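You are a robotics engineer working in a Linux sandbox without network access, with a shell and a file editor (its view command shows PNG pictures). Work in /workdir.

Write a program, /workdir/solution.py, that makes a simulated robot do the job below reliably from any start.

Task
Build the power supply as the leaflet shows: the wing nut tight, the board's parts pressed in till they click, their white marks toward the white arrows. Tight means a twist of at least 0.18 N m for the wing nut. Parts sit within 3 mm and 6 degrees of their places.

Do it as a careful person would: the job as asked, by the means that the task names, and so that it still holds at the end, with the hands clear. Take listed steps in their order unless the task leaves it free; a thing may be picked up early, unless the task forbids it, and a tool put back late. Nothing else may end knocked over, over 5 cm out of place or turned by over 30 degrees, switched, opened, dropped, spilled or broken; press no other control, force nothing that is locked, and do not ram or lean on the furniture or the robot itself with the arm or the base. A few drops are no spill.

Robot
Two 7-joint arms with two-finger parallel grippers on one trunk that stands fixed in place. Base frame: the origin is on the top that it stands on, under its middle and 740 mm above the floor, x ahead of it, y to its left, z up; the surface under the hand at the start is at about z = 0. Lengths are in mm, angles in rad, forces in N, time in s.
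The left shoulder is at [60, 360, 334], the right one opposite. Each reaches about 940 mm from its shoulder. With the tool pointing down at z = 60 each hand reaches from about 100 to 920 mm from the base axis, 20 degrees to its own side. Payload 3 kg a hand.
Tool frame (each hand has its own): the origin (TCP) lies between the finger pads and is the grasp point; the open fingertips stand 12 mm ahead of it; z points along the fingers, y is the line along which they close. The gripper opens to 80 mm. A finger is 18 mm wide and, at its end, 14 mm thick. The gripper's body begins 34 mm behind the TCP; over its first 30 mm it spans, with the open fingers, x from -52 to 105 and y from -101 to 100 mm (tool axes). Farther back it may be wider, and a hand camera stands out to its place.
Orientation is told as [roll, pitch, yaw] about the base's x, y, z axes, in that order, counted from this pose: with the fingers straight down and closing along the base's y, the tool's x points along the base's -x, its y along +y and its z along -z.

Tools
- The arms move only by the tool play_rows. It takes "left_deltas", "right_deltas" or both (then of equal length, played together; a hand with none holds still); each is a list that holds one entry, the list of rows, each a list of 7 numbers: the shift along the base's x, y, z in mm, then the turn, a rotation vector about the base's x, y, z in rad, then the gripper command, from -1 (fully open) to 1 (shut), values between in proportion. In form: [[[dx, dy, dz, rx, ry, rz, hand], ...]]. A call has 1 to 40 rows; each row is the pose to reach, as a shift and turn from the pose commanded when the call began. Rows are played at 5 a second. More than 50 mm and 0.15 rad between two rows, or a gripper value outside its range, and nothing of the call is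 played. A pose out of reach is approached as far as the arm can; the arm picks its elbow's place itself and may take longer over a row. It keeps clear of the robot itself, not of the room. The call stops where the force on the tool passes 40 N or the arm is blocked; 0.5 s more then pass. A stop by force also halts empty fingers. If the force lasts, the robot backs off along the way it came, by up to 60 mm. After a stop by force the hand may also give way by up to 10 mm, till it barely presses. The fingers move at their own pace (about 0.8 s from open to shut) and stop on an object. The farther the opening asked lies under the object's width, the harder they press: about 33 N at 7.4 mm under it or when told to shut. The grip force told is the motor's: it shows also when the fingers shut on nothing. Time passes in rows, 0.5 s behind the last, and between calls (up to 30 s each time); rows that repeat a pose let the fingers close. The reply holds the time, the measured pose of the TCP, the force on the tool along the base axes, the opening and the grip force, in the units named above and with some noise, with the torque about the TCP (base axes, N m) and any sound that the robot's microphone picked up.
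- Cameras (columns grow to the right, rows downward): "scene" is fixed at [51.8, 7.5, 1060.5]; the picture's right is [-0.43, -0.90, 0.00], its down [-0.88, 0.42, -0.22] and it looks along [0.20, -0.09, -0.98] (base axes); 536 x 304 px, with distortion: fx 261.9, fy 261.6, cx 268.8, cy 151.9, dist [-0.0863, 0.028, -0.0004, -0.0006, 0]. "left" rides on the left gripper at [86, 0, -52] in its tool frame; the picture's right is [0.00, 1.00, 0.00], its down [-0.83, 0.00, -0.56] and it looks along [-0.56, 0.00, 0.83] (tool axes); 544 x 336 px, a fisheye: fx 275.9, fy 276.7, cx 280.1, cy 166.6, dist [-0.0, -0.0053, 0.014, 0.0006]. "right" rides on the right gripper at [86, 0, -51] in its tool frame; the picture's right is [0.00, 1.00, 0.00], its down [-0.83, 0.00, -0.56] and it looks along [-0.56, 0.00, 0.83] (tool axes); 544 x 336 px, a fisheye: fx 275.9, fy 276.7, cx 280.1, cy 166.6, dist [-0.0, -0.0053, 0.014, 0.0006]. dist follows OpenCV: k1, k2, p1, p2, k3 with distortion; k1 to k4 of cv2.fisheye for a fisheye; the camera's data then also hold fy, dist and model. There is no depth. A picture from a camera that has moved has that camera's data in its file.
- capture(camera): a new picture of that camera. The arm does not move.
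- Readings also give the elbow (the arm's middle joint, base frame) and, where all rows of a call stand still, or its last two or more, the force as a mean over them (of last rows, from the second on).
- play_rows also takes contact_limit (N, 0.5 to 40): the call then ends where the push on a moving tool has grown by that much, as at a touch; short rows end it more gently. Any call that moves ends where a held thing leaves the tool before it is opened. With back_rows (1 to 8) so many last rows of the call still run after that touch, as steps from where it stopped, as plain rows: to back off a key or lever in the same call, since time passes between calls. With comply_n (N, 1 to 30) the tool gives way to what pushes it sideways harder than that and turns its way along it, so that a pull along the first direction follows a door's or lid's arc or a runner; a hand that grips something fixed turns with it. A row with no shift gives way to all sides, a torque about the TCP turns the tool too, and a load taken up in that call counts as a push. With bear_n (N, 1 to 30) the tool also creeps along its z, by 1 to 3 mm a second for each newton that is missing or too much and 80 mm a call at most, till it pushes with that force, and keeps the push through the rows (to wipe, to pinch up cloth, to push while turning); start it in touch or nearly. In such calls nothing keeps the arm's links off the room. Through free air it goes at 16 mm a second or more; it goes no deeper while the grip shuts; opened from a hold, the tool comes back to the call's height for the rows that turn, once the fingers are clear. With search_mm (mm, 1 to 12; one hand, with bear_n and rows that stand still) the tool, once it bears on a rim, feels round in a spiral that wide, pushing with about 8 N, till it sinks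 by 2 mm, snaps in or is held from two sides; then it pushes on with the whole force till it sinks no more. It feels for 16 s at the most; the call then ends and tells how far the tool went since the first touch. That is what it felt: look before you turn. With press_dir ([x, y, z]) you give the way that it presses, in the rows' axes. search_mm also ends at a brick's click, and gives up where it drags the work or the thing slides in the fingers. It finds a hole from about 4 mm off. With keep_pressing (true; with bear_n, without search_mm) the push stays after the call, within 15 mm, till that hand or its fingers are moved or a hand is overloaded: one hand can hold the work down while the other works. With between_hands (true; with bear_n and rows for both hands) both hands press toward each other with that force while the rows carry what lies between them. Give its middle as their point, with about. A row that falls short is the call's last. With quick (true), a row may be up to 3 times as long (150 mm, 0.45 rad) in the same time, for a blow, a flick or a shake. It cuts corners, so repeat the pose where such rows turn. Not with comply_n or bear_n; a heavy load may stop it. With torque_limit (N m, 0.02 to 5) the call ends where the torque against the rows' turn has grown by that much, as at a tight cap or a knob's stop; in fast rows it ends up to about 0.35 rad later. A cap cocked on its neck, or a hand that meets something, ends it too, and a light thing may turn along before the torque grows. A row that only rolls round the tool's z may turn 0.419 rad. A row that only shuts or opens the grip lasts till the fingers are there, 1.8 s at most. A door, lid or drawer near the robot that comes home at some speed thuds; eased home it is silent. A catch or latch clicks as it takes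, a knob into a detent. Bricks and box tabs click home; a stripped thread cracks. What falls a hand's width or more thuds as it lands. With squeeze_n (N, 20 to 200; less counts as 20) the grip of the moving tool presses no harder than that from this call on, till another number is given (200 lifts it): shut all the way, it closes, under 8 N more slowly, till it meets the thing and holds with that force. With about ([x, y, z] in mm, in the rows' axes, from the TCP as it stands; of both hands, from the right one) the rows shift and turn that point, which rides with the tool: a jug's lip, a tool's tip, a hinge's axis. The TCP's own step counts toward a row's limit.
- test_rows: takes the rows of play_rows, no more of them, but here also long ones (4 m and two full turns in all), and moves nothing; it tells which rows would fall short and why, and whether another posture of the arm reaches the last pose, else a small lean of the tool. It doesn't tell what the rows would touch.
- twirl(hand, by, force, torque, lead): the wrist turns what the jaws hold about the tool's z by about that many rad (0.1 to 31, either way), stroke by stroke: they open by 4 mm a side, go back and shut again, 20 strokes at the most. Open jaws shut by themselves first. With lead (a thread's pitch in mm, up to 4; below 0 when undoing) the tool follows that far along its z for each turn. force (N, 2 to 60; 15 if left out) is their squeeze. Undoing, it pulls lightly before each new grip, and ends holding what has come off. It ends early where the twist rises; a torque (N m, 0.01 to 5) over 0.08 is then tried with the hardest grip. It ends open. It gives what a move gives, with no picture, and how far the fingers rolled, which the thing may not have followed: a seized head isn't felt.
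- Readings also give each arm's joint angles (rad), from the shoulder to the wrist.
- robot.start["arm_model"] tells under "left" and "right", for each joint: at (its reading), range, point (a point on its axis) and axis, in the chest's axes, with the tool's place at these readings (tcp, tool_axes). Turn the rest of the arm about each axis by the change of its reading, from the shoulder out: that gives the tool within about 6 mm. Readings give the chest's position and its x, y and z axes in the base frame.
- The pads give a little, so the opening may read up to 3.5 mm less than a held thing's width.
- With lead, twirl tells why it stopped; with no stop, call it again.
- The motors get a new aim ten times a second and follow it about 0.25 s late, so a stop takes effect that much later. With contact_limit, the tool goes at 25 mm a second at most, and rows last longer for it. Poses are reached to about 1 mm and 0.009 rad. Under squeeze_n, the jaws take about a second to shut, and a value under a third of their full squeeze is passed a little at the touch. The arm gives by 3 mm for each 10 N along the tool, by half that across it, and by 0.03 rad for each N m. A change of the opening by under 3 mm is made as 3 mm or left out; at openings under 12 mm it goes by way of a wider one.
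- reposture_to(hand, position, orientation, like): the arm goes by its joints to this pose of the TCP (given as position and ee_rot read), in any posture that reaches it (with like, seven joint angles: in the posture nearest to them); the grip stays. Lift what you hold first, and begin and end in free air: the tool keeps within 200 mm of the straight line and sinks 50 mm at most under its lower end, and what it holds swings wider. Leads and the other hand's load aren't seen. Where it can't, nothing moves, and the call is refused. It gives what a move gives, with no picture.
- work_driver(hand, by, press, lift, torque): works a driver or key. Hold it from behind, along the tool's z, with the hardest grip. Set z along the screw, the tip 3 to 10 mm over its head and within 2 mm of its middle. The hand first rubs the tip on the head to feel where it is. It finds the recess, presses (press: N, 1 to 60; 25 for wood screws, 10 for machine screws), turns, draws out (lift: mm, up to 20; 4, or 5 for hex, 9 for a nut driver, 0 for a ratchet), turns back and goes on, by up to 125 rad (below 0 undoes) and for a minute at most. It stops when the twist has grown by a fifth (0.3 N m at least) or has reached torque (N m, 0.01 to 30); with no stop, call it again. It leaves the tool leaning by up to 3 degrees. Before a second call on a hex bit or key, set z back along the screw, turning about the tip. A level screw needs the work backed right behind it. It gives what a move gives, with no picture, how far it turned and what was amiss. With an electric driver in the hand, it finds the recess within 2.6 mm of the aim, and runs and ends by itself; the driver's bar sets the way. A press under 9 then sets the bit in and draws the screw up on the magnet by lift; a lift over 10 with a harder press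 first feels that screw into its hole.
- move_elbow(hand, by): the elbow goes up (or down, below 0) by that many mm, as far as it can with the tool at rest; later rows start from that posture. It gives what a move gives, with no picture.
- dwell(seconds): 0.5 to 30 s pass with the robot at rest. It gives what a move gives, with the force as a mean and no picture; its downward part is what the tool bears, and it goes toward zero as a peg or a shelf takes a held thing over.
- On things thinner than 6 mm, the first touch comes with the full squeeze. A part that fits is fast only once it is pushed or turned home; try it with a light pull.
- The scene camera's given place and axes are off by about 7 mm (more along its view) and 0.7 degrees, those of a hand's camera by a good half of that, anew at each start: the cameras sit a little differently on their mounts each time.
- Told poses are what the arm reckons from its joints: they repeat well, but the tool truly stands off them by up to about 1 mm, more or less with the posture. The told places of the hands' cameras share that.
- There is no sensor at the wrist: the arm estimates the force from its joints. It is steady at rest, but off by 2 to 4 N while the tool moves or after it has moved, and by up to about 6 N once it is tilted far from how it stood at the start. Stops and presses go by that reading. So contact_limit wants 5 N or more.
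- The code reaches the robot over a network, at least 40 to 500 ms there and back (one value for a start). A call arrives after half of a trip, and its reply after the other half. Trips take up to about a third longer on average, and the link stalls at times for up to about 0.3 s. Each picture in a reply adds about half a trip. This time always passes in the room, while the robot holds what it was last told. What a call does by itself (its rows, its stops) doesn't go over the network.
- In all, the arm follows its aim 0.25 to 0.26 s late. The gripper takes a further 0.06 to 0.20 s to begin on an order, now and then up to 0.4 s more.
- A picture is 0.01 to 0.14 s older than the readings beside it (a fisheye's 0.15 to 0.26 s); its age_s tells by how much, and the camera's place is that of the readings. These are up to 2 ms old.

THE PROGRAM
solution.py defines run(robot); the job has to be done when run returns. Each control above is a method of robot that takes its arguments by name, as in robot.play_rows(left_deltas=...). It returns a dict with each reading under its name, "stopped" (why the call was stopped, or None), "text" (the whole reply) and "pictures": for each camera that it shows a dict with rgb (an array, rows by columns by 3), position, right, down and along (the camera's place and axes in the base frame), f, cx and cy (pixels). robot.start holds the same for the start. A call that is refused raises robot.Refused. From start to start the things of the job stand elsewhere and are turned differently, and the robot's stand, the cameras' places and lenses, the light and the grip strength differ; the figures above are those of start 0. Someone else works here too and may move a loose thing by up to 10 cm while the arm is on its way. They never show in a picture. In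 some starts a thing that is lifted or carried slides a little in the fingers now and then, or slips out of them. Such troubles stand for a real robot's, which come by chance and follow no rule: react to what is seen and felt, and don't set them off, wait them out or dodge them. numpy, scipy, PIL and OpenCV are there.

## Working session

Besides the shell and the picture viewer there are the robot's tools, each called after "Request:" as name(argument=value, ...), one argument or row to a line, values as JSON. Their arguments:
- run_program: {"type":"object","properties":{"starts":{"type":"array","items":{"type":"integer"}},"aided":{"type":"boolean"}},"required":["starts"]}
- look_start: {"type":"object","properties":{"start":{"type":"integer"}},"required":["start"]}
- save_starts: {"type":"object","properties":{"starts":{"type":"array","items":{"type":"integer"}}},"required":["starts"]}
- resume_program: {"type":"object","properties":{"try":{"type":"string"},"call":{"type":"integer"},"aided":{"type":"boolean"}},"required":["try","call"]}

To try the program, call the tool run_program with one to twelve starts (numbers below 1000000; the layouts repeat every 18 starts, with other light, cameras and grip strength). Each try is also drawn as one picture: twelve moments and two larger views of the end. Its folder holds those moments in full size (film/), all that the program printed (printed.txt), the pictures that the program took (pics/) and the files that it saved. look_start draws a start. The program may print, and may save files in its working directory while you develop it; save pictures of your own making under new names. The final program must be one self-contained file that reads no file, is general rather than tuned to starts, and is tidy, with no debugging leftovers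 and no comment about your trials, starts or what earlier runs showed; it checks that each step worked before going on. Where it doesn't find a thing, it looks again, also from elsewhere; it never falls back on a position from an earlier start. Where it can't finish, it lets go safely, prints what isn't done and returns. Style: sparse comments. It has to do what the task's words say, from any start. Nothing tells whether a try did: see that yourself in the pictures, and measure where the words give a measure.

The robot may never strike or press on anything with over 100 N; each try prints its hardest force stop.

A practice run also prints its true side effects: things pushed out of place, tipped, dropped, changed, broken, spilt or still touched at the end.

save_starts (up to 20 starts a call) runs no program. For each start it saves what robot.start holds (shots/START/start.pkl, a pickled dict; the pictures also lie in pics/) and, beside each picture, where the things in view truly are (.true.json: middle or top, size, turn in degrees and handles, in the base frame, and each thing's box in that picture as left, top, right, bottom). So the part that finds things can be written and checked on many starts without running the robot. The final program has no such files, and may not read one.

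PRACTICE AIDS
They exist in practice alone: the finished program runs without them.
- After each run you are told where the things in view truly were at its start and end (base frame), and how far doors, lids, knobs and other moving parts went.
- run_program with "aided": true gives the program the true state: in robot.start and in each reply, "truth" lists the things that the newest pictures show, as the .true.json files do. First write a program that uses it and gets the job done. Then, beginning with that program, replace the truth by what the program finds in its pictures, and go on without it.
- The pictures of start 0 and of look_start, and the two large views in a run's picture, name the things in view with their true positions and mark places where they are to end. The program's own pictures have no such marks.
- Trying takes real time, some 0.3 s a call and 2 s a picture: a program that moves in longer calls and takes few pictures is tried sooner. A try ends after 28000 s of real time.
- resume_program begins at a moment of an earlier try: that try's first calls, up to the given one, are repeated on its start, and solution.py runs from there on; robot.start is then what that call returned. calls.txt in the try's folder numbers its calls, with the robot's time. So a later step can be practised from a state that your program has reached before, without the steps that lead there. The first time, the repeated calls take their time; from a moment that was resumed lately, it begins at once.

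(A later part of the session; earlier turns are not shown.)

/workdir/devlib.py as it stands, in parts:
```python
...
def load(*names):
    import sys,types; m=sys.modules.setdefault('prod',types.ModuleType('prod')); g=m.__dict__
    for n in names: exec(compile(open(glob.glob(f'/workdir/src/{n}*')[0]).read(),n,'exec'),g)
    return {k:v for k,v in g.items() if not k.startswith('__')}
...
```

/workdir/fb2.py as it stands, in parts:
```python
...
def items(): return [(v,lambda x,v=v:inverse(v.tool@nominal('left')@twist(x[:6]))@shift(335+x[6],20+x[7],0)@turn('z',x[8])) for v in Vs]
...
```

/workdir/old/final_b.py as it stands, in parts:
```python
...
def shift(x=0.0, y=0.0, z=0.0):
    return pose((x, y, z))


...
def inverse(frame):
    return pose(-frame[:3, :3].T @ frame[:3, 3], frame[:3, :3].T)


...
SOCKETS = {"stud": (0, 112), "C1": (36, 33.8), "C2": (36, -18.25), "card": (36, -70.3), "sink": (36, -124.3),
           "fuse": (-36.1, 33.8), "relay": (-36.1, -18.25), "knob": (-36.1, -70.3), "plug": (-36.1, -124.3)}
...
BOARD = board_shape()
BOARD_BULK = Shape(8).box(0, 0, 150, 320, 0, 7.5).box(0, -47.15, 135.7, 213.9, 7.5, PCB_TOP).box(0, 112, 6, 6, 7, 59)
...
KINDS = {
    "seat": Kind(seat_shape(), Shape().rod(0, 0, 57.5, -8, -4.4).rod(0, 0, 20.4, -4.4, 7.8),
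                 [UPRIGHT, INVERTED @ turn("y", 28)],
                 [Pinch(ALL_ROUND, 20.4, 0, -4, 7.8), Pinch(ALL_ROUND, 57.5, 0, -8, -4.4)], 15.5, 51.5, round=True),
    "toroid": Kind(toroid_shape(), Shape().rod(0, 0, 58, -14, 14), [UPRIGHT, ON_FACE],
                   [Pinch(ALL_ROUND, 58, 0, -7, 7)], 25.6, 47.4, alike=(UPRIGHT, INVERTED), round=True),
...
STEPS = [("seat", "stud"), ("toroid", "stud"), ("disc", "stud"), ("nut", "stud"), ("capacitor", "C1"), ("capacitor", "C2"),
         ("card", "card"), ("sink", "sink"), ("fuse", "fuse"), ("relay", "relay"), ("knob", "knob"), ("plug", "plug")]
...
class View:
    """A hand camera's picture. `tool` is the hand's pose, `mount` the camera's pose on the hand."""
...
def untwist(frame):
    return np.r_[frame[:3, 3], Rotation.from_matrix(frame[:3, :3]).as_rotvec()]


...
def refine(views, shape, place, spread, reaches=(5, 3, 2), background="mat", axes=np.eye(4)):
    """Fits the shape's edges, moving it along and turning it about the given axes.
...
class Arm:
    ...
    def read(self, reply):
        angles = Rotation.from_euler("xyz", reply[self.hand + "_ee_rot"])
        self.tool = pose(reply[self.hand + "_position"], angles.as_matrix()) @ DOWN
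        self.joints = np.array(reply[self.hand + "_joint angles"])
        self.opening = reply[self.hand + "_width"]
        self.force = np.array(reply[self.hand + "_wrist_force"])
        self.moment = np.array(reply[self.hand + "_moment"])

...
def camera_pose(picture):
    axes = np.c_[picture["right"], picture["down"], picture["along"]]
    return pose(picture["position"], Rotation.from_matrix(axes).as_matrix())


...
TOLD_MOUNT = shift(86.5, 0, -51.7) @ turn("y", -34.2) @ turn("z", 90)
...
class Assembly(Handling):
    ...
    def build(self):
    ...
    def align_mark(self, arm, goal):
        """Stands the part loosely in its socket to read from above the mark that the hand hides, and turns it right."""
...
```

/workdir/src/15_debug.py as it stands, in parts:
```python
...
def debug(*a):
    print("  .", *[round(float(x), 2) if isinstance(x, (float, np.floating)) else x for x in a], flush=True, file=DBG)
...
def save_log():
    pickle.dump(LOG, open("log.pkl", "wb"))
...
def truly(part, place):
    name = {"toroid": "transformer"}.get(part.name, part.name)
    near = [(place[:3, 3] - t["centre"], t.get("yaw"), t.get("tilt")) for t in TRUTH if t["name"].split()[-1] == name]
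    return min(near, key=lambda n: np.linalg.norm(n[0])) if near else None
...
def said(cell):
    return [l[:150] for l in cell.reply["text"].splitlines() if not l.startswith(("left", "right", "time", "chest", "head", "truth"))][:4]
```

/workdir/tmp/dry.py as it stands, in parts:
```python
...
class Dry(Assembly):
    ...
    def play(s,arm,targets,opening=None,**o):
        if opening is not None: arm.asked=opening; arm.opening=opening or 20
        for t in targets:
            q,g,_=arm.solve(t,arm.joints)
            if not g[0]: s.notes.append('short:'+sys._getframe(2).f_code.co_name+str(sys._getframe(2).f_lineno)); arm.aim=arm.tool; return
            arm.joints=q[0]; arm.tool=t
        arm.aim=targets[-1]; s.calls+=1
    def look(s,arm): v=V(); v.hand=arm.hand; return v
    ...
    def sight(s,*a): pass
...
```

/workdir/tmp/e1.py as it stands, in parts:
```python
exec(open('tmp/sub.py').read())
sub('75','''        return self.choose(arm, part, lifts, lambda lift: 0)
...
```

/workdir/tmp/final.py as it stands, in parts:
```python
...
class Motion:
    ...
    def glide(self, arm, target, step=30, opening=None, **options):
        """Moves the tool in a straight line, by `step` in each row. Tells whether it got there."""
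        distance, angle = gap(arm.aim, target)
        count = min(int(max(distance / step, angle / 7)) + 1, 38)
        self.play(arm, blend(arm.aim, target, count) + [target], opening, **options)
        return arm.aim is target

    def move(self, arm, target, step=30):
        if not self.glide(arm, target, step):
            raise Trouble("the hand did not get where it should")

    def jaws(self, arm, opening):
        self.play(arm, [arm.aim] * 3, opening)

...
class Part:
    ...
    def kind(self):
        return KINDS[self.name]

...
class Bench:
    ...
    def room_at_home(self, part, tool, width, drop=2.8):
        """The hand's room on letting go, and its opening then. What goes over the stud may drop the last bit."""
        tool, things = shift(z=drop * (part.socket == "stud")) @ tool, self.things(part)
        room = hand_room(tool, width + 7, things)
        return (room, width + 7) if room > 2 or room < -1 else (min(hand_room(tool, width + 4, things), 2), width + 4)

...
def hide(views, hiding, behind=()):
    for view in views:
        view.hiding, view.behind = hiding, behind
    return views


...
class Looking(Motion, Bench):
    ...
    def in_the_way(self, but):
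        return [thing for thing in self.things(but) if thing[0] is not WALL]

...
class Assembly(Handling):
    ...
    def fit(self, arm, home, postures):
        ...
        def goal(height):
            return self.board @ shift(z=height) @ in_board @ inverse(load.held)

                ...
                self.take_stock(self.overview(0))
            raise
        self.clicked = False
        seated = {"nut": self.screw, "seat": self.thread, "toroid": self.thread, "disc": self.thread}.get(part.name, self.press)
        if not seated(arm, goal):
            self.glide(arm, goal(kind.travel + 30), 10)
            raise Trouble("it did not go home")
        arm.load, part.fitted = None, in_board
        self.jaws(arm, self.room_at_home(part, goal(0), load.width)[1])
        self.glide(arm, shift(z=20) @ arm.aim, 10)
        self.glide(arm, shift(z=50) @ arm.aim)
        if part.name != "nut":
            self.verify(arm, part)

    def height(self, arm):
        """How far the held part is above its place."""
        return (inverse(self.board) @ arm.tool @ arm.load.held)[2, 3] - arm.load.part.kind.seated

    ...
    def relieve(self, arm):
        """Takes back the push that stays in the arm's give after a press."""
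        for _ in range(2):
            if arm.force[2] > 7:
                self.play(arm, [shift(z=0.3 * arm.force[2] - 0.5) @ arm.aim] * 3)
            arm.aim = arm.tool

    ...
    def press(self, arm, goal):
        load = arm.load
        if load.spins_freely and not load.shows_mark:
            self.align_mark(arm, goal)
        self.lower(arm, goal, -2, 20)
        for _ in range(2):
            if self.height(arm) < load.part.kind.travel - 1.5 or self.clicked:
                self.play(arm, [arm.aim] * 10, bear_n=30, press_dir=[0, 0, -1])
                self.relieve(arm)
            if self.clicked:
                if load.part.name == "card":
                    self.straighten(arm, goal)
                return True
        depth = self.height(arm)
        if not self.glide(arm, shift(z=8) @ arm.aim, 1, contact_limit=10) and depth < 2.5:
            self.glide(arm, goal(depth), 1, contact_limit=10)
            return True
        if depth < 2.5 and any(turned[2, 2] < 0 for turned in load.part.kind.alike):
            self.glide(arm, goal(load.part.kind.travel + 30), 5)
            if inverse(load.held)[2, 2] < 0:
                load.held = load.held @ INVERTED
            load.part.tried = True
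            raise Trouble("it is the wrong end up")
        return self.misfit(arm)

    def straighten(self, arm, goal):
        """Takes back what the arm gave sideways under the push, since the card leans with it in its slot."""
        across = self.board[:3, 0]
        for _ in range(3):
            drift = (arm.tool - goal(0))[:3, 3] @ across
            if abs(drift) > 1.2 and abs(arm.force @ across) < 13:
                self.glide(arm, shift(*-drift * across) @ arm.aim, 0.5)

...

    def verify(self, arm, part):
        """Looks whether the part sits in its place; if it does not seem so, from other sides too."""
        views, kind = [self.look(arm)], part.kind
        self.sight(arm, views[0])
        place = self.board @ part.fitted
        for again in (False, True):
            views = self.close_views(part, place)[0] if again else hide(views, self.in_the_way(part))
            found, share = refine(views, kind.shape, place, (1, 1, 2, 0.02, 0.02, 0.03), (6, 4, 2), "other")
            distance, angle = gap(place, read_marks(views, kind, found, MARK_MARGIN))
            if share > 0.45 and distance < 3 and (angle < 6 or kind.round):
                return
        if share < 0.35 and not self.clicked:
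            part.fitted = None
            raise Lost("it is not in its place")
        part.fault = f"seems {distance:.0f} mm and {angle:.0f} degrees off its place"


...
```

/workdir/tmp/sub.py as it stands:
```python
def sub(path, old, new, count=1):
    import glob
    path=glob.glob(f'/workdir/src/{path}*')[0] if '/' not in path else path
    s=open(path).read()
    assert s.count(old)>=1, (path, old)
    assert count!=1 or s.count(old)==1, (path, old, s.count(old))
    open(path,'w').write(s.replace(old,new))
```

```bash
cd /workdir && cat src/60_bench.py; cat src/30_view.py
```

```text
# ---------------------------------------------------------------- what is known of the bench

@dataclass(eq=False)
class Part:
    name: str
    socket: str
    place: np.ndarray = None    # while it lies loose
    fitted: np.ndarray = None   # in the board's frame, once it is home
    missed: list = field(default_factory=list)      # the hands and tool poses with which a pick failed
    laid: list = field(default_factory=list)        # the spots where it has been laid down
    tried: bool = False         # its ends look alike, but a try has told which is up
    fault: str = None

    @property
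    def kind(self):
        return KINDS[self.name]

    @property
    def alike(self):
        return HALF_TURNS if self.tried else self.kind.alike


@dataclass
class Load:
    part: Part
    held: np.ndarray            # the part in the tool's frame
    width: float
    doubtful: bool = False
    examined: int = 0
    misfits: int = 0

    @property
    def spins_freely(self):
        """Whether it is a round part with a mark, held from above."""
        return self.part.kind.spins is FINE and self.held[2, 2] < -0.9

    @property
    def shows_mark(self):
        return -self.held[0, 0] > self.part.kind.mark_seen

    def ball(self):
        return np.r_[self.held[:3, 3], np.linalg.norm(self.part.kind.bulk.corners, axis=1).max()]

    def grasp(self):
        return Grasp(inverse(self.held), self.width, 0, ())


def level_yaw(place):
    """The yaw about a part's axis at which the jaws close level."""
    return round(heading(place[2])) if abs(place[2, 2]) < 0.98 else 0


def fits_round(kind, grasp):
    return hand_room(grasp.tool, grasp.width + 1.5, [(kind.bulk, np.eye(4))]) > 0.2


def makeshifts(part, lifts):
    """The lifts set off to one side or turned about the vertical, for a part that no hand gets square to."""
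    found = [Grasp(lift.tool @ shift(y=aside), lift.width + 2 * abs(aside), lift.cost + abs(aside) / 8,
                   lift.way + (aside,), lift)
             for lift in lifts if lift.cost < 4 for aside in (7, -7, 14, -14) if lift.width + 2 * abs(aside) < 68]
    for lift in {lift.way: lift for lift in lifts[::-1] if lean(part.place @ lift.tool @ DOWN) < 25}.values():
        for angle in (20, -20, 35, -35):
            turning = Rotation.from_rotvec(part.place[2, :3] * np.radians(angle)).as_matrix()
            tool = pose(lift.tool[:3, 3], turning @ lift.tool[:3, :3])
            for span in np.arange(lift.width, 60, 2):
                grasp = Grasp(tool, span, lift.cost + abs(angle) / 20, lift.way + (angle,), lift)
                if fits_round(part.kind, grasp):
                    found.append(grasp)
                    break
    return sorted(found, key=lambda grasp: grasp.cost)


def crowding(room):
    return (max(5 - room, 0) / 3.5) ** 2


def takeovers(lift, finals):
    """The final grasps that leave room for a hand in `lift`, as (cost, grasp), the best of each way."""
    found = {}
    for width in {final.width for final in finals}:
        group = [final for final in finals if final.width == width]
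        for final, room in zip(group, hands_apart(lift, group)):
            if room > 2 and final.cost + crowding(room) < found.get(final.way, [np.inf])[0]:
                found[final.way] = (final.cost + crowding(room), final)
    return sorted(found.values(), key=lambda option: option[0])


def set_on_side(kind, grasp, side):
    """The tool's pose, over the origin, that stands a part on that side as nearly as the hand allows, and the lean left."""
    upright = DOWN @ inverse(grasp.tool)
    turning = Rotation.align_vectors([-UP], [upright[:3, :3] @ side])[0].as_rotvec()
    for left in range(0, 91, 3):
        rest = twist(np.r_[0, 0, 0, turning - unit(turning) * min(np.radians(left), np.linalg.norm(turning))])
        tool = set_down(kind.shape, (0, 0), rest @ pose(axes=upright[:3, :3])) @ grasp.tool
        lowest = carry(tool, hand_points(grasp.width + 10))[:, 2].min()
        if lowest > -1:
            return shift(z=max(1 - lowest, 0)) @ tool, left
    return shift(z=1 - lowest) @ tool, 0


def wall_behind(board, leaflet):
    """The nearest that the wall can be: it is behind the leaflet, and the board stands well clear of it."""
    return shift(leaflet[0, 3] + np.clip(board[0, 3] + 398 - leaflet[0, 3], 200, 255))


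class Bench:
    """The places of the things, and the grasps that they leave room for."""

    def __init__(self):
        self.parts = [Part(*step) for step in STEPS]
        self.board = self.leaflet = self.holder = self.wall = None
        self.unsurveyed = True

    def things(self, but=None):
        if self.leaflet is None:
            return UNKNOWN_ROOM
        things = [(BOARD_BULK, self.board), (LEAFLET_BULK, self.leaflet), (WALL, self.wall)]
        things += [(HOLDER_BULK, self.holder)] * (self.holder is not None) + [(CLUTTER, np.eye(4))] * self.unsurveyed
        places = [(part, part.place if part.fitted is None else self.board @ part.fitted) for part in self.parts]
        return things + [(part.kind.bulk, place) for part, place in places if place is not None and part is not but]

    def scenery(self, but):
        """The painted things that may show behind a part."""
        things = [(BOARD, self.board)] + [(HOLDER, self.holder)] * (self.holder is not None)
        return things + [(part.kind.shape, self.board @ part.fitted) for part in self.parts
                         if part.fitted is not None and part is not but]

    def is_raised(self, spot):
        """Whether what lies at the spot may be lying on the board or on the holder."""
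        return any(shape.distance(place, np.array([[*spot[:2], 5]]))[0] < 12
                   for shape, place in self.things() if shape in (BOARD_BULK, HOLDER_BULK))

    def homes(self, part, held):
        """The poses in which the part is home with the hand above it."""
        middle = self.board @ shift(*SOCKETS[part.socket], part.kind.seated)
        homes = [middle @ turned for turned in part.alike if lean(turned @ inverse(held) @ DOWN) < part.kind.most_lean + 14]
        if part.kind.round and homes:
            start = heading((homes[0] @ inverse(held))[:, 1])
            homes = [shift(*middle[:3, 3]) @ turn("z", yaw - start) @ pose(axes=homes[0][:3, :3]) for yaw in range(0, 360, 30)]
        return homes

    def room_at_home(self, part, tool, width, drop=2.8):
        """The hand's room on letting go, and its opening then. What goes over the stud may drop the last bit."""
        tool, things = shift(z=drop * (part.socket == "stud")) @ tool, self.things(part)
        room = hand_room(tool, width + 7, things)
        return (room, width + 7) if room > 2 or room < -1 else (min(hand_room(tool, width + 4, things), 2), width + 4)

    def finals(self, part, start):
        """The grasps in which the part can be put home. They cost more if it is crowded there or they hide the mark."""
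        kind, rooms, found = part.kind, {}, []

        def room_at(tool, width):
            key = (width, *np.round(tool[:3].ravel(), 2) + 0.0)
            if key not in rooms:
                rooms[key] = self.room_at_home(part, tool, width, 1.5)[0]
            return rooms[key]

        for end_up in [UPRIGHT, INVERTED][:1 + any(turned[2, 2] < 0 for turned in part.alike)]:
            for grasp in grasps(kind, shift(z=kind.seated) @ end_up, (0, 180, 20, -20), kind.most_lean + 1, start):
                if grasp.cost < 5 and fits_round(kind, grasp) and (part.name != "nut" or grasp.way[0] == 0):
                    best = 0
                    for home in self.homes(part, inverse(grasp.tool)):
                        best = best if best > 5 else max(best, room_at(home @ grasp.tool, grasp.width))
                    if best > 1.3:
                        hidden = np.clip(5 * (kind.mark_seen + 0.4 + grasp.tool[0, 0]), 0, 3)
                        cost = grasp.cost + crowding(best) + hidden + 2 * (grasp.way[2] % 180 > 0)
                        found.append(Grasp(grasp.tool, grasp.width, cost, grasp.way))
        return sorted(found, key=lambda grasp: grasp.cost)

    def approach(self, part, grasp):
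        """The cost and the opening with which the hand gets to a grasp of a loose part; None if it cannot."""
        tool, things = part.place @ grasp.tool, self.things(part) + FIXTURES
        if not fits_round(part.kind, grasp):
            return None
        options = []
        for play, cost in ((13, 0), (7, 0.5)):
            opening = grasp.width + play
            room = hand_room(tool, opening, things)
            if room > 1.5 and carry(tool, hand_points(opening))[:, 2].min() > 0.4:
                room = min(room, *(hand_room(tool @ shift(z=-back), opening, things) for back in (15, 40)))
                options += [(cost + crowding(room), opening)] if room > 1.5 else []
                if room > 4:
                    break
        return min(options, default=None)

    def clear_spots(self, part, arm, fitter):
        """Spots on the mat with much room round them and easy to reach, also for the arm that is to fit the part."""
        spots = grid(np.arange(160, 561, 20.0), np.arange(-500, 501, 20.0), [10])
        room = np.min([shape.distance(place, spots + (0, 0, z)) for shape, place in self.things(part) + FIXTURES
                       for z in (-5, 60)], 0)
        awkward = 0.5 * np.maximum(spots[:, 0] + 220 - self.wall[0, 3], 0) + self.random.uniform(0, 8, len(spots))
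        awkward += sum(50 * (np.linalg.norm(spots[:, :2] - old, axis=1) < 70) for old in part.laid)
        for each in (arm, fitter):
            away = np.linalg.norm(spots[:, :2] - each.shoulder[:2], axis=1)
            awkward += 0.4 * np.maximum(380 - away, 0) + 0.05 * np.maximum(away - 520, 0) + 0.4 * np.maximum(away - 680, 0)
        return spots[np.argsort(awkward - np.minimum(room, 110)), :2]


WALL = Shape(1e3).box(100, 0, 200, 3000, 0, 2000)
CLUTTER = Shape(1e3).box(300, 0, 700, 1400, 0, 60)
UNKNOWN_ROOM = [(Shape(1e3).box(700, 0, 600, 3000, 0, 275), np.eye(4)), (CLUTTER, np.eye(4)), (WALL, shift(680))]


# ---------------------------------------------------------------- pictures and fitting

class View:
    """A hand camera's picture. `tool` is the hand's pose, `mount` the camera's pose on the hand."""

    def __init__(self, picture, hand, tool, mount, opening, balance=1.0):
        self.rgb = (picture["rgb"] * balance).astype(np.float32)
        self.glaring = picture["rgb"] > 248
        self.focal = np.array([picture["f"], picture["fy"]])
        self.centre = np.array([picture["cx"], picture["cy"]])
        self.bend = np.r_[np.asarray(picture["dist"])[::-1], 1.0]
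        self.hand, self.tool, self.mount, self.opening = hand, tool, mount, opening
        self.hiding, self.behind = [], []

    @property
    def camera(self):
        return self.tool @ self.mount

    def coarse(self, values):
        """A picture of what `values` gives for every other pixel."""
        height, width = self.rgb.shape[:2]
        found = values(grid(np.arange(1, width, 2.0), np.arange(1, height, 2.0)))
        return found.reshape(height // 2, -1).astype(np.uint8).repeat(2, 0).repeat(2, 1)

    def free_pixels(self, obstacles):
        """True inside the picture's rim, where none of the obstacles shows."""
        free = self.coarse(lambda pixels: self.inside(pixels) & np.isinf(cast(obstacles, self.rays(pixels))[0]))
        return cv2.erode(free, np.ones((5, 5)))

    @cached_property
    def odds(self):
        """The paints' odds against what is known to lie behind, blank at the rim and where the own hand shows."""
        odds = paint_odds(self)
        if self.behind:
            things = [(shape, inverse(self.camera) @ place) for shape, place in self.behind]
            known = self.coarse(lambda pixels: cast(things, self.rays(pixels))[1])
            odds = odds - np.max([np.maximum(odds[paint], 0) * cv2.dilate(np.uint8(known == paint), np.ones((3, 3)))
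                                  for paint in np.unique(known)], 0)
        return (odds * self.free_pixels(self.obstacles()[:3])).astype(np.float16)

    def project(self, points):
        across = np.hypot(points[..., 0], points[..., 1]) + 1e-9
        angle = np.minimum(np.arctan2(across, points[..., 2]), 1.5)
        scale = angle * np.polyval(self.bend, angle ** 2) / across
        return points[..., :2] * scale[..., None] * self.focal + self.centre

    def rays(self, pixels):
        flat = (pixels - self.centre) / self.focal
        bent = angle = np.linalg.norm(flat, axis=-1) + 1e-9
        for _ in range(6):
            angle = bent / np.polyval(self.bend, angle ** 2)
        return np.concatenate([flat * (np.sin(angle) / bent)[..., None], np.cos(angle)[..., None]], -1)

    def pixels(self, points):
        return self.project(carry(inverse(self.camera), points))

    def inside(self, pixels, border=3):
        size = np.array(self.rgb.shape[1::-1])
        within = np.all((pixels > border) & (pixels < size - 1 - border), -1)
        return within & (np.linalg.norm(pixels - self.centre, axis=-1) < 1.05 * self.focal[0])

    def hides(self, shape, place):
        """Whether known things stand between the camera and most of the shape."""
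        corners = carry(inverse(self.camera) @ place, shape.corners)
        return np.mean(cast(self.obstacles()[3:], unit(corners))[0] < np.linalg.norm(corners, axis=1) - 10) > 0.7

    def obstacles(self):
        """The own hand and other known things in the way, in the camera's frame."""
        own = hand_shapes(self.opening, inverse(self.mount), PAD_SEEN)[:2] + [(PALM_SEEN, inverse(self.mount))]
        return own + [(shape, inverse(self.camera) @ place) for shape, place in self.hiding]


def sample(image, pixels):
    flat = pixels.reshape(len(pixels), -1, 2).astype(np.float32)
    values = cv2.remap(image, flat[..., 0], flat[..., 1], cv2.INTER_CUBIC, borderMode=cv2.BORDER_REPLICATE)
    return values.reshape(pixels.shape[:-1] + image.shape[2:])


class Edges:
    """The edge pieces of a shape that a view should show, with the contrast found across each."""

    STEP = 0.5

    def __init__(self, view, shape, place, reach, background):
        ends = carry(place, shape.ends)
        middle = ends.mean(1)
        facing = np.einsum("nfk,nk->nf", shape.faces @ place[:3, :3].T, unit(middle)) < 0
        pixels = view.project(ends)
        along = pixels[:, 1] - pixels[:, 0]
        length = np.linalg.norm(along, axis=1)
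        shown = np.where(shape.smooth, facing[:, 0] != facing[:, 1], facing.any(1))
        index = np.flatnonzero(shown & (length > 1) & view.inside(view.project(middle), reach + 2))
        spot, across = view.project(middle[index]), unit(along[index]) @ [[0, 1], [-1, 0]]
        probes = view.rays(spot + np.array([0, -0.9, 0.9])[:, None, None] * across).reshape(-1, 3)
        found = cast([(shape, place)] + view.obstacles(), probes, background)
        depth, paint, normal, owner = (a.reshape((3, len(index)) + a.shape[1:]) for a in found)
        distance = np.linalg.norm(middle[index], axis=1)
        hidden = (depth[0] < distance - 0.7) | ((owner > 0) & (depth < distance)).any(0)
        same = paint[1] == paint[2]
        crease = np.sum(normal[1] * normal[2], 1) < 0.85
        keep = ~hidden & (~same | crease) & (owner[1:] == 0).any(0)
        self.view, self.index = view, index[keep]
        self.points = shape.ends[self.index].mean(1)
        self.spot, self.across, self.outline = spot[keep], across[keep], ~same[keep]
        self.weight = np.minimum(length[self.index] / 6, 1) * np.where(self.outline, 1, 0.5)
        self.offsets = np.arange(-reach, reach + 0.1, self.STEP)
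        self.contrast = np.zeros((0, len(self.offsets)))
        if len(self.index):
            self.measure(along[self.index], paint[1, keep], paint[2, keep])

    def measure(self, along, before, after):
        steps = np.r_[self.offsets[0] - np.array([2, 1]) * self.STEP, self.offsets,
                      self.offsets[-1] + np.array([1, 2]) * self.STEP]
        grid = (self.spot[:, None, None] + self.across[:, None, None] * steps[:, None, None]
                + along[:, None, None] * np.linspace(-0.4, 0.4, 5)[:, None])
        profile = sample(self.view.rgb, grid).mean(2)
        slope = (profile[:, 4:] - profile[:, :-4] + profile[:, 3:-1] - profile[:, 1:-3]) / (6 * self.STEP)
        expected = COLOURS[after] - COLOURS[before]
        signed = (np.linalg.norm(expected, axis=1) > 85) & ~SHADE_UNKNOWN[before] & ~SHADE_UNKNOWN[after]
        size = np.linalg.norm(slope, axis=2)
        matching = np.maximum(np.einsum("nsk,nk->ns", slope, unit(expected)), 0.25 * size)
        self.contrast = np.where(signed[:, None], matching, size)
        self.clear = self.contrast / (self.contrast + 2.5 + 0.05 * profile[:, 2:-2].mean(2))

    def expected(self, place):
        return np.sum((self.view.project(carry(place, self.points)) - self.spot) * self.across, 1)

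    def strength(self, offsets):
        """How clearly the edges show, for rows of offsets."""
        cells = np.clip((offsets - self.offsets[0]) / self.STEP + 0.5, 0, len(self.offsets) - 1).astype(int)
        return self.clear[np.arange(len(self.index)), cells] ** 2 @ self.weight

    def nearest(self, expected, width):
        """Offset and trust of the best peak of contrast near each expected offset."""
        left, middle, right = self.contrast[:, :-2], self.contrast[:, 1:-1], self.contrast[:, 2:]
        peaks = self.offsets[1:-1] + self.STEP * np.clip(
            0.5 * (right - left) / np.maximum(2 * middle - left - right, 1e-6), -1, 1)
        merit = self.clear[:, 1:-1] ** 2 * ((middle >= left) & (middle > right))
        merit = merit * np.exp(-0.5 * ((peaks - expected[:, None]) / width) ** 2)
        rows, best = np.arange(len(peaks)), merit.argmax(1)
        return peaks[rows, best], merit[rows, best]


def fit_edges(views, shape, locate, spread, reaches=(6, 3, 2), background="mat"):
    """Finds the numbers for which locate(numbers, view), the shape's pose in each camera, suits the pictures.

    The numbers start at zero and are expected within `spread`. Also gives the share of edges that were found.
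    """
    spread = np.asarray(spread, float)
    numbers, share = np.zeros(len(spread)), 0.0
    for reach in reaches:
        sets = [Edges(view, shape, locate(numbers, view), reach + 1, background) for view in views]
        sets = [edges for edges in sets if len(edges.index)]
        if not sets:
            return numbers, 0.0

        def offsets(values):
            return [edges.expected(locate(values, edges.view)) for edges in sets]

        origin, base = numbers / spread, np.concatenate(offsets(numbers))
        slopes = np.array([np.concatenate(offsets(numbers + step * 1e-3)) - base
                           for step in np.diag(spread)]).T * 1e3
        cuts = np.cumsum([len(edges.index) for edges in sets])[:-1]
        weight = np.concatenate([edges.weight for edges in sets])

        def merits(trials):
            moved = np.split(base + (trials - origin) @ slopes.T, cuts, 1)
            return sum(edges.strength(at) for edges, at in zip(sets, moved)) - PRIOR * np.sum(trials ** 2, 1)

        def converge(scaled, first_width):
            for width in np.geomspace(first_width, max(0.25 * reach, 0.6), 6):
                now = base + slopes @ (scaled - origin)
                found, trust = np.hstack([edges.nearest(at, width) for edges, at in zip(sets, np.split(now, cuts))])
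                weighted = slopes.T * (trust * weight / (0.7 * width) ** 2)
                scaled = scaled + np.linalg.solve(weighted @ slopes + np.eye(len(spread)), weighted @ (found - now) - scaled)
            return scaled, trust

        fits = [converge(origin, 0.7 * reach)]
        if reach == reaches[0]:
            trials = origin + SCATTER[:, :len(spread)]
            for scale in (0.5, 0.25):
                trials = np.resize(trials[np.argsort(-merits(trials))[:12]], trials.shape) + scale * SCATTER[:, :len(spread)]
            fits.append(converge(trials[merits(trials).argmax()], 1.2))
        scaled, trust = max(fits, key=lambda fit: merits(fit[0][None]))
        numbers = scaled * spread
        outline = weight * np.concatenate([edges.outline for edges in sets])
        share = np.sum(np.minimum(trust / 0.3, 1) * outline) / (np.sum(outline) + 3)
    return numbers, share


PRIOR, SCATTER = 0.4, np.random.default_rng(0).normal(size=(500, 10))
```

```bash
cd /workdir && cat mk.sh; cat > tmp/v74.py <<'E'
import sys,json,numpy as np
from PIL import Image
G={'__name__':'x'}; exec(open('old/final_b.py').read(),G); globals().update({k:v for k,v in G.items() if k!='__name__'})
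np.set_printoptions(precision=2,suppress=True)
f='runs/038_start74/pics/1153_right'
j=json.load(open(f+'.json')); j['rgb']=np.array(Image.open(f+'.png').convert('RGB'))
print({k:v for k,v in j.items() if k!='rgb'})
cam=camera_pose(j)
v=View(j,'right',cam@inverse(TOLD_MOUNT),TOLD_MOUNT,22)
board=shift(284.5,-82.3,0)
def fit(board):
    v.hiding=[(KINDS[n].bulk,board@shift(*SOCKETS[s],KINDS[n].seated)) for n,s in STEPS]
    return refine([v],BOARD,board,(3,3,2,0.01,0.01,0.02),(8,5,3,2))
for _ in range(2): board,share=fit(board); print(share,board[:3,3])
for n,s in STEPS[7:]:
    k=KINDS[n]; place=board@shift(*SOCKETS[s],k.seated)
    v.hiding=[(KINDS[m].bulk,board@shift(*SOCKETS[t],KINDS[m].seated)) for m,t in STEPS if m!=n]+[(BOARD_BULK,board)]
    for sp in ((1,1,2,0.02,0.02,0.03),(0.4,0.4,3,0.01,0.01,0.02)):
        found,share=refine([v],k.shape,place,sp,(6,4,2),"other")
        print(n,round(share,2),untwist(inverse(place)@found)*[1,1,1,57,57,57])
E
python tmp/v74.py
```

```text
#!/bin/sh
cd /workdir; cat src/[0-8]*.py "$@" > solution.py; python -c "import solution"
{'position': [246.6, -293.1, 171.3], 'right': [-0.9994, -0.007, -0.0328], 'down': [-0.0245, 0.8214, 0.5698], 'along': [0.023, 0.5703, -0.8211], 'f': 275.9, 'cx': 280.1, 'cy': 166.6, 'fy': 276.7, 'dist': [-0.0, -0.0053, 0.014, 0.0006], 'model': 'fisheye', 'age_s': 0.237}
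0.8028717753947556 [281.5  -78.34  -7.05]
0.8395920408914226 [281.51 -77.94  -7.49]
sink 0.83 [ 0.04  0.07  0.28  0.06  0.01 -0.11]
sink 0.83 [-0.    0.02  0.36  0.04  0.   -0.11]
fuse 0.74 [-0.08  0.09  0.7  -0.09  0.    0.01]
fuse 0.74 [-0.05  0.01  0.75 -0.03 -0.    0.04]
relay 0.85 [-0.26 -0.07  0.61  0.25  0.18  0.94]
relay 0.85 [-0.17 -0.02  0.57  0.13  0.    0.6 ]
knob 0.87 [ 0.17  0.04  0.28  0.33 -0.16 -0.17]
knob 0.87 [ 0.15  0.    0.28  0.16 -0.05 -0.07]
plug 0.75 [-0.01  0.47  2.23  0.29 -0.16  0.93]
plug 0.75 [-0.01  0.03  2.86  0.12 -0.08  0.78]
```

```bash
cd /workdir && grep -h "passed its limit" runs/03*/dbg.txt | cut -c1-200 | head -20; grep -v "s play_rows$\|s capture$\|s reposture_to$" runs/038_start7[356]/calls.txt | head; cat > tmp/proud.py <<'E'
import sys,glob,pickle,collections,numpy as np
from multiprocessing import Pool
G={'__name__':'x'}; exec(open('old/final_b.py').read(),G); globals().update({k:v for k,v in G.items() if k!='__name__'})
np.set_printoptions(precision=2,suppress=True,linewidth=200)
def work(f):
    out=[]
    try: L=pickle.load(open(f,'rb'))
    except Exception: return out
    for i,e in enumerate(L):
        if not e['tag'].startswith('fit ') or any(e['load']) or 'parts' not in e: continue
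        fitted=[k for k,p in enumerate(e['parts']) if p[2] is not None]
        if not fitted: continue
        k=fitted[-1]; n,_,inb=e['parts'][k]
        if n!=e['tag'][4:] or k<4: continue
        v=View(e['pic'],e['hand'],e['tool'],e['mount'],e['opening'],e['balance'])
        board=e['board']
        v.hiding=[(KINDS[e['parts'][m][0]].bulk,board@e['parts'][m][2]) for m in fitted]
        board,sh=refine([v],BOARD,board,(2,2,0.7,0.002,0.002,0.02),(8,5,3,2))
        v.hiding=[(KINDS[e['parts'][m][0]].bulk,board@e['parts'][m][2]) for m in fitted[:-1]]+[(BOARD_BULK,board)]
        place=board@inb; r=[]
        for up in (0,-3):
            p=shift(z=up)@place
            found,share=refine([v],KINDS[n].shape,p,(0.4,0.4,3,0.02,0.02,0.02),(6,4,2),"other")
            r+=[(found-p)[2,3],share]
        out.append((n,f,i,*r))
    return out
if __name__=='__main__':
    R=sum(Pool(4).map(work,sorted(glob.glob('runs/03[0-7]*/log.pkl'))),[])
    for n in ('capacitor','card','sink','fuse','relay','knob','plug'):
        a=np.array([r[3:] for r in R if r[0]==n])
        print(n,len(a),'seated',np.percentile(a[:,0],[0,5,50,95,100]),'3 up',np.percentile(a[:,2],[0,5,50,95,100]),'share',np.percentile(a[:,1],[0,50]))
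    for r in R:
        if r[3]>1.5 or r[5]<1.8: print(r[0],r[1],r[2],np.array(r[3:]))
E
nproc; free -g | head -2; OMP_NUM_THREADS=1 python tmp/proud.py
```

```text
  . stopped ['stops so far: 1, the hardest at 40 N', 'stopped in row 7 (right hand): the force on the tool passed its limit at 40 N (the readings are from after the stop); the commanded pose is now th
  . HEARD ['heard: snap', 'stops so far: 2, the hardest at 40 N', 'stopped in row 3 (left hand): the force on the tool passed its limit at 40 N (the readings are from after the stop); the commanded po
  . press 1.12 [-0.31 -0.19] [ 0.8 -1.3 -0.4] 27.2 ['heard: snap', 'stops so far: 2, the hardest at 40 N', 'stopped in row 3 (left hand): the force on the tool passed its limit at 40 N (the readings a
  . HEARD ['heard: snap', 'stops so far: 3, the hardest at 40 N', 'stopped in row 4 (left hand): the force on the tool passed its limit at 40 N (the readings are from after the stop); the commanded po
  . press 0.64 [0.23 0.11] [0.7 1.4 1. ] 27.1 ['heard: snap', 'stops so far: 3, the hardest at 40 N', 'stopped in row 4 (left hand): the force on the tool passed its limit at 40 N (the readings are fr
  . astray stopped in row 1 (left hand): the force on the tool passed its limit at 41 N (the readings are from after the stop); the commanded pose is now the measured one 10.16 0.54 [-0.5   0.6   0.85
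  . astray stopped in row 1 (left hand): the force on the tool passed its limit at 40 N (the readings are from after the stop); the commanded pose is now the measured one 1.48 0.3 [ 1.32  0.54 -0.37  
  . HEARD ['heard: snap', 'stops so far: 2, the hardest at 40 N', 'stopped in row 4 (left hand): the force on the tool passed its limit at 40 N (the readings are from after the stop); the commanded po
  . press 0.49 [-0.11  0.  ] [1.8 0.6 3.6] 27.3 ['heard: snap', 'stops so far: 2, the hardest at 40 N', 'stopped in row 4 (left hand): the force on the tool passed its limit at 40 N (the readings are 
2
               total        used        free      shared  buff/cache   available
Mem:               3           0           3           0           0           3
capacitor 53 seated [-2.5  -0.87  0.37  1.12  1.54] 3 up [0.12 1.81 3.22 3.9  4.09] share [0.73 0.86]
card 20 seated [-1.88 -1.82 -0.45  1.53  3.51] 3 up [0.89 0.98 2.26 3.49 3.97] share [0.73 0.83]
sink 20 seated [-0.27 -0.19  0.15  0.57  0.78] 3 up [2.54 2.63 3.03 3.43 3.67] share [0.82 0.89]
fuse 20 seated [-0.86 -0.21  0.81  1.18  1.22] 3 up [2.02 2.6  3.69 4.05 4.12] share [0.71 0.86]
relay 20 seated [-0.61 -0.57  0.4   0.98  1.17] 3 up [2.24 2.29 3.27 3.84 3.99] share [0.73 0.83]
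knob 23 seated [-0.69 -0.69 -0.08  0.4   0.44] 3 up [1.95 2.16 2.8  3.12 3.3 ] share [0.75 0.86]
plug 20 seated [-1.54 -1.45 -0.58  0.88  1.15] 3 up [1.34 1.41 2.28 3.73 4.  ] share [0.71 0.75]
plug runs/030_start18/log.pkl 182 [-1.54  0.82  1.34  0.81]
card runs/030_start20/log.pkl 97 [-1.22  0.88  1.59  0.88]
plug runs/030_start20/log.pkl 190 [-1.45  0.74  1.41  0.74]
card runs/030_start21/log.pkl 100 [-1.79  0.91  0.89  0.91]
card runs/030_start24/log.pkl 97 [-1.88  0.8   0.99  0.8 ]
plug runs/030_start24/log.pkl 157 [-1.13  0.78  1.73  0.78]
card runs/030_start30/log.pkl 133 [3.51 0.8  2.43 0.92]
card runs/030_start33/log.pkl 103 [-1.05  0.82  1.43  0.88]
capacitor runs/031_start10/log.pkl 90 [1.54 0.84 1.57 0.82]
card runs/031_start10/log.pkl 99 [-1.53  0.89  1.31  0.89]
capacitor runs/032_start37/log.pkl 109 [-1.47  0.82  1.39  0.81]
capacitor runs/032_start38/log.pkl 142 [-2.5   0.81  0.12  0.81]
card runs/037_start56/log.pkl 97 [-1.82  0.89  0.99  0.89]
```

```bash
cd /workdir && python - <<'E'
exec(open('tmp/sub.py').read())
sub('80','''        self.jaws(arm, self.room_at_home(part, goal(0), load.width)[1])
        self.glide(arm, shift(z=20) @ arm.aim, 10)
        self.glide(arm, shift(z=50) @ arm.aim)
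        if part.name != "nut":
            self.verify(arm, part)
''','''        grip, opening = arm.aim, self.room_at_home(part, goal(0), load.width)[1]
        self.let_go(arm, opening)
        if part.socket != "stud" and self.stands_proud(arm, part):
            self.move(arm, shift(z=12) @ grip, 15)
            self.glide(arm, grip, 3, contact_limit=8)
            self.jaws(arm, 0)
            self.push(arm, part, goal)
            self.let_go(arm, opening)
        if part.name != "nut":
            self.verify(arm, part)

    def let_go(self, arm, opening):
        self.jaws(arm, opening)
        self.glide(arm, shift(z=20) @ arm.aim, 10)
        self.glide(arm, shift(z=50) @ arm.aim)
''')
sub('80','''                self.play(arm, [arm.aim] * 10, bear_n=30, press_dir=[0, 0, -1])
                debug("press", self.height(arm), (inverse(goal(0)) @ arm.tool)[:2, 3], arm.force, arm.opening, said(self))
                self.relieve(arm)
            if self.clicked:
                if load.part.name == "card":
                    self.straighten(arm, goal)
                return True
        depth = self.height(arm)
''','''                self.push(arm, load.part, goal)
                debug("pushed", self.height(arm))
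            if self.clicked and self.height(arm) < 1.6:
                break
        if self.clicked:
            return True
        depth = self.height(arm)
''')
sub('80','''    def straighten(self, arm, goal):
''','''    def push(self, arm, part, goal):
        self.play(arm, [arm.aim] * 10, bear_n=30, press_dir=[0, 0, -1])
        debug("press", (arm.tool - goal(0))[2, 3], (inverse(goal(0)) @ arm.tool)[:2, 3], arm.force, arm.opening, said(self))
        self.relieve(arm)
        if part.name == "card" and self.clicked:
            self.straighten(arm, goal)

    def straighten(self, arm, goal):
''')
sub('80','''    def verify(self, arm, part):
''','''    def stands_proud(self, arm, part):
        """Looks whether the part is in its socket but not right down."""
        view = self.look(arm)
        self.sight(arm, view)
        place = self.board @ part.fitted
        found, share = refine(hide([view], self.in_the_way(part)), part.kind.shape, place,
                              (0.4, 0.4, 3, 0.02, 0.02, 0.02), (6, 4, 2), "other")
        debug("proud", share, (found - place)[2, 3], truly(part, place))
        return share > 0.45 and (found - place)[2, 3] > 1.4

    def verify(self, arm, part):
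''')
E
cat exp.py; cat src/85_run.py; cat exp5.py | head -60; grep -n "def \|stands_proud" tmp/dry.py | head -40
```

```text
import traceback
def run(robot):
    t0=time.time(); c=Assembly(robot)
    try: c.build()
    except Exception: print(traceback.format_exc())
    finally:
        save_log(); pickle.dump(state(c),open('state.pkl','wb'))
    print('end',time.time()-t0,time.process_time(),c.reply['time'])
def state(c):
    return dict(board=c.board,leaflet=c.leaflet,holder=c.holder,wall=c.wall,parts=[(p.place,p.fitted) for p in c.parts],arms=[(a.mount,a.balance,a.aim,a.asked,a.load and (c.parts.index(a.load.part),a.load.held,a.load.width)) for a in c.arms])


def run(robot):
    Assembly(robot).build()


import traceback, resource
class Drill(Assembly):
    errors = [8, 40, -8]
    dropped = False
    def press(self, arm, goal):
        load = arm.load
        if load.spins_freely and not hasattr(load.part, "drilled"):
            load.part.drilled = True
            load.held = load.held @ turn("z", self.errors.pop(0))
            if np.abs(degs(inverse(arm.aim) @ goal(0))[5]) < 20:
                self.move(arm, goal(load.part.kind.travel + 3), 5)
                self.align_mark(arm, goal)
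            else:
                self.align_mark(arm, lambda h: goal(h) @ load.held @ turn("z", -40) @ inverse(load.held))
        return super().press(arm, goal)
    def fit(self, arm, home, postures):
        part = arm.load.part
        if part.name == "card" and not self.dropped:
            self.dropped = True
            for spot in self.clear_spots(part, arm, arm)[:60:2]:
                if self.reach(arm, [shift(*spot[:2], 130) @ turn("z", 30) @ turn("x", 15) @ DOWN]): break
            arm.load = None
            return self.jaws(arm, 70)
        return super().fit(arm, home, postures)
def run(robot):
    t0=time.time(); c=Drill(robot)
    try: c.build()
    except Exception: print(traceback.format_exc())
    finally:
        save_log()
    print('end',time.time()-t0,time.process_time(),c.reply['time'],resource.getrusage(resource.RUSAGE_SELF).ru_maxrss//1024)
8:def bench(c,s,rng):
20:    def reposture(s,arm,j,target=None,splits=1):
24:    def play(s,arm,targets,opening=None,**o):
31:    def look(s,arm): v=V(); v.hand=arm.hand; return v
32:    def inspect(s,part):
34:    def sight(s,*a): pass
35:    def verify(s,*a): pass
36:    def check_load(s,arm): arm.load.doubtful=False; return V()
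37:    def close_in(s,arm,part,place,grasp,*a):
41:    def press(s,arm,goal):
46:    def search(s,part): raise Trouble('search')
50:    def dbg(*a):
```

```bash
cd /workdir && sed -i 's/    def verify(s,\*a): pass/    def verify(s,*a): pass\n    def stands_proud(s,*a): return False/' tmp/dry.py && cat > exp6.py <<'E'


import traceback
class Drill(Assembly):
    def press(self, arm, goal):
        load = arm.load
        if load.part.name == "sink":
            return super().press(arm, goal)
        if load.spins_freely and not load.shows_mark:
            self.align_mark(arm, goal)
        self.glide(arm, goal(3), 2, contact_limit=8)
        for _ in range(22):
            if self.height(arm) < 3.3 or self.clicked or arm.force[2] > 24:
                break
            self.play(arm, [shift(z=-0.7) @ arm.aim] * 3)
            debug("creep", self.height(arm), arm.force, said(self))
        self.relieve(arm)
        debug("left at", self.height(arm), self.clicked)
        if self.height(arm) > 4.5:
            return super().press(arm, goal)
        return True
    def stands_proud(self, arm, part):
        debug("PROUD", super().stands_proud(arm, part))
        return True
def run(robot):
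    t0=time.time(); c=Drill(robot)
    try: c.build()
    except Exception: print(traceback.format_exc())
    finally:
        save_log()
    print('end',time.time()-t0,time.process_time(),c.reply['time'])
E
./mk.sh exp6.py
```

```text
(no output)
```

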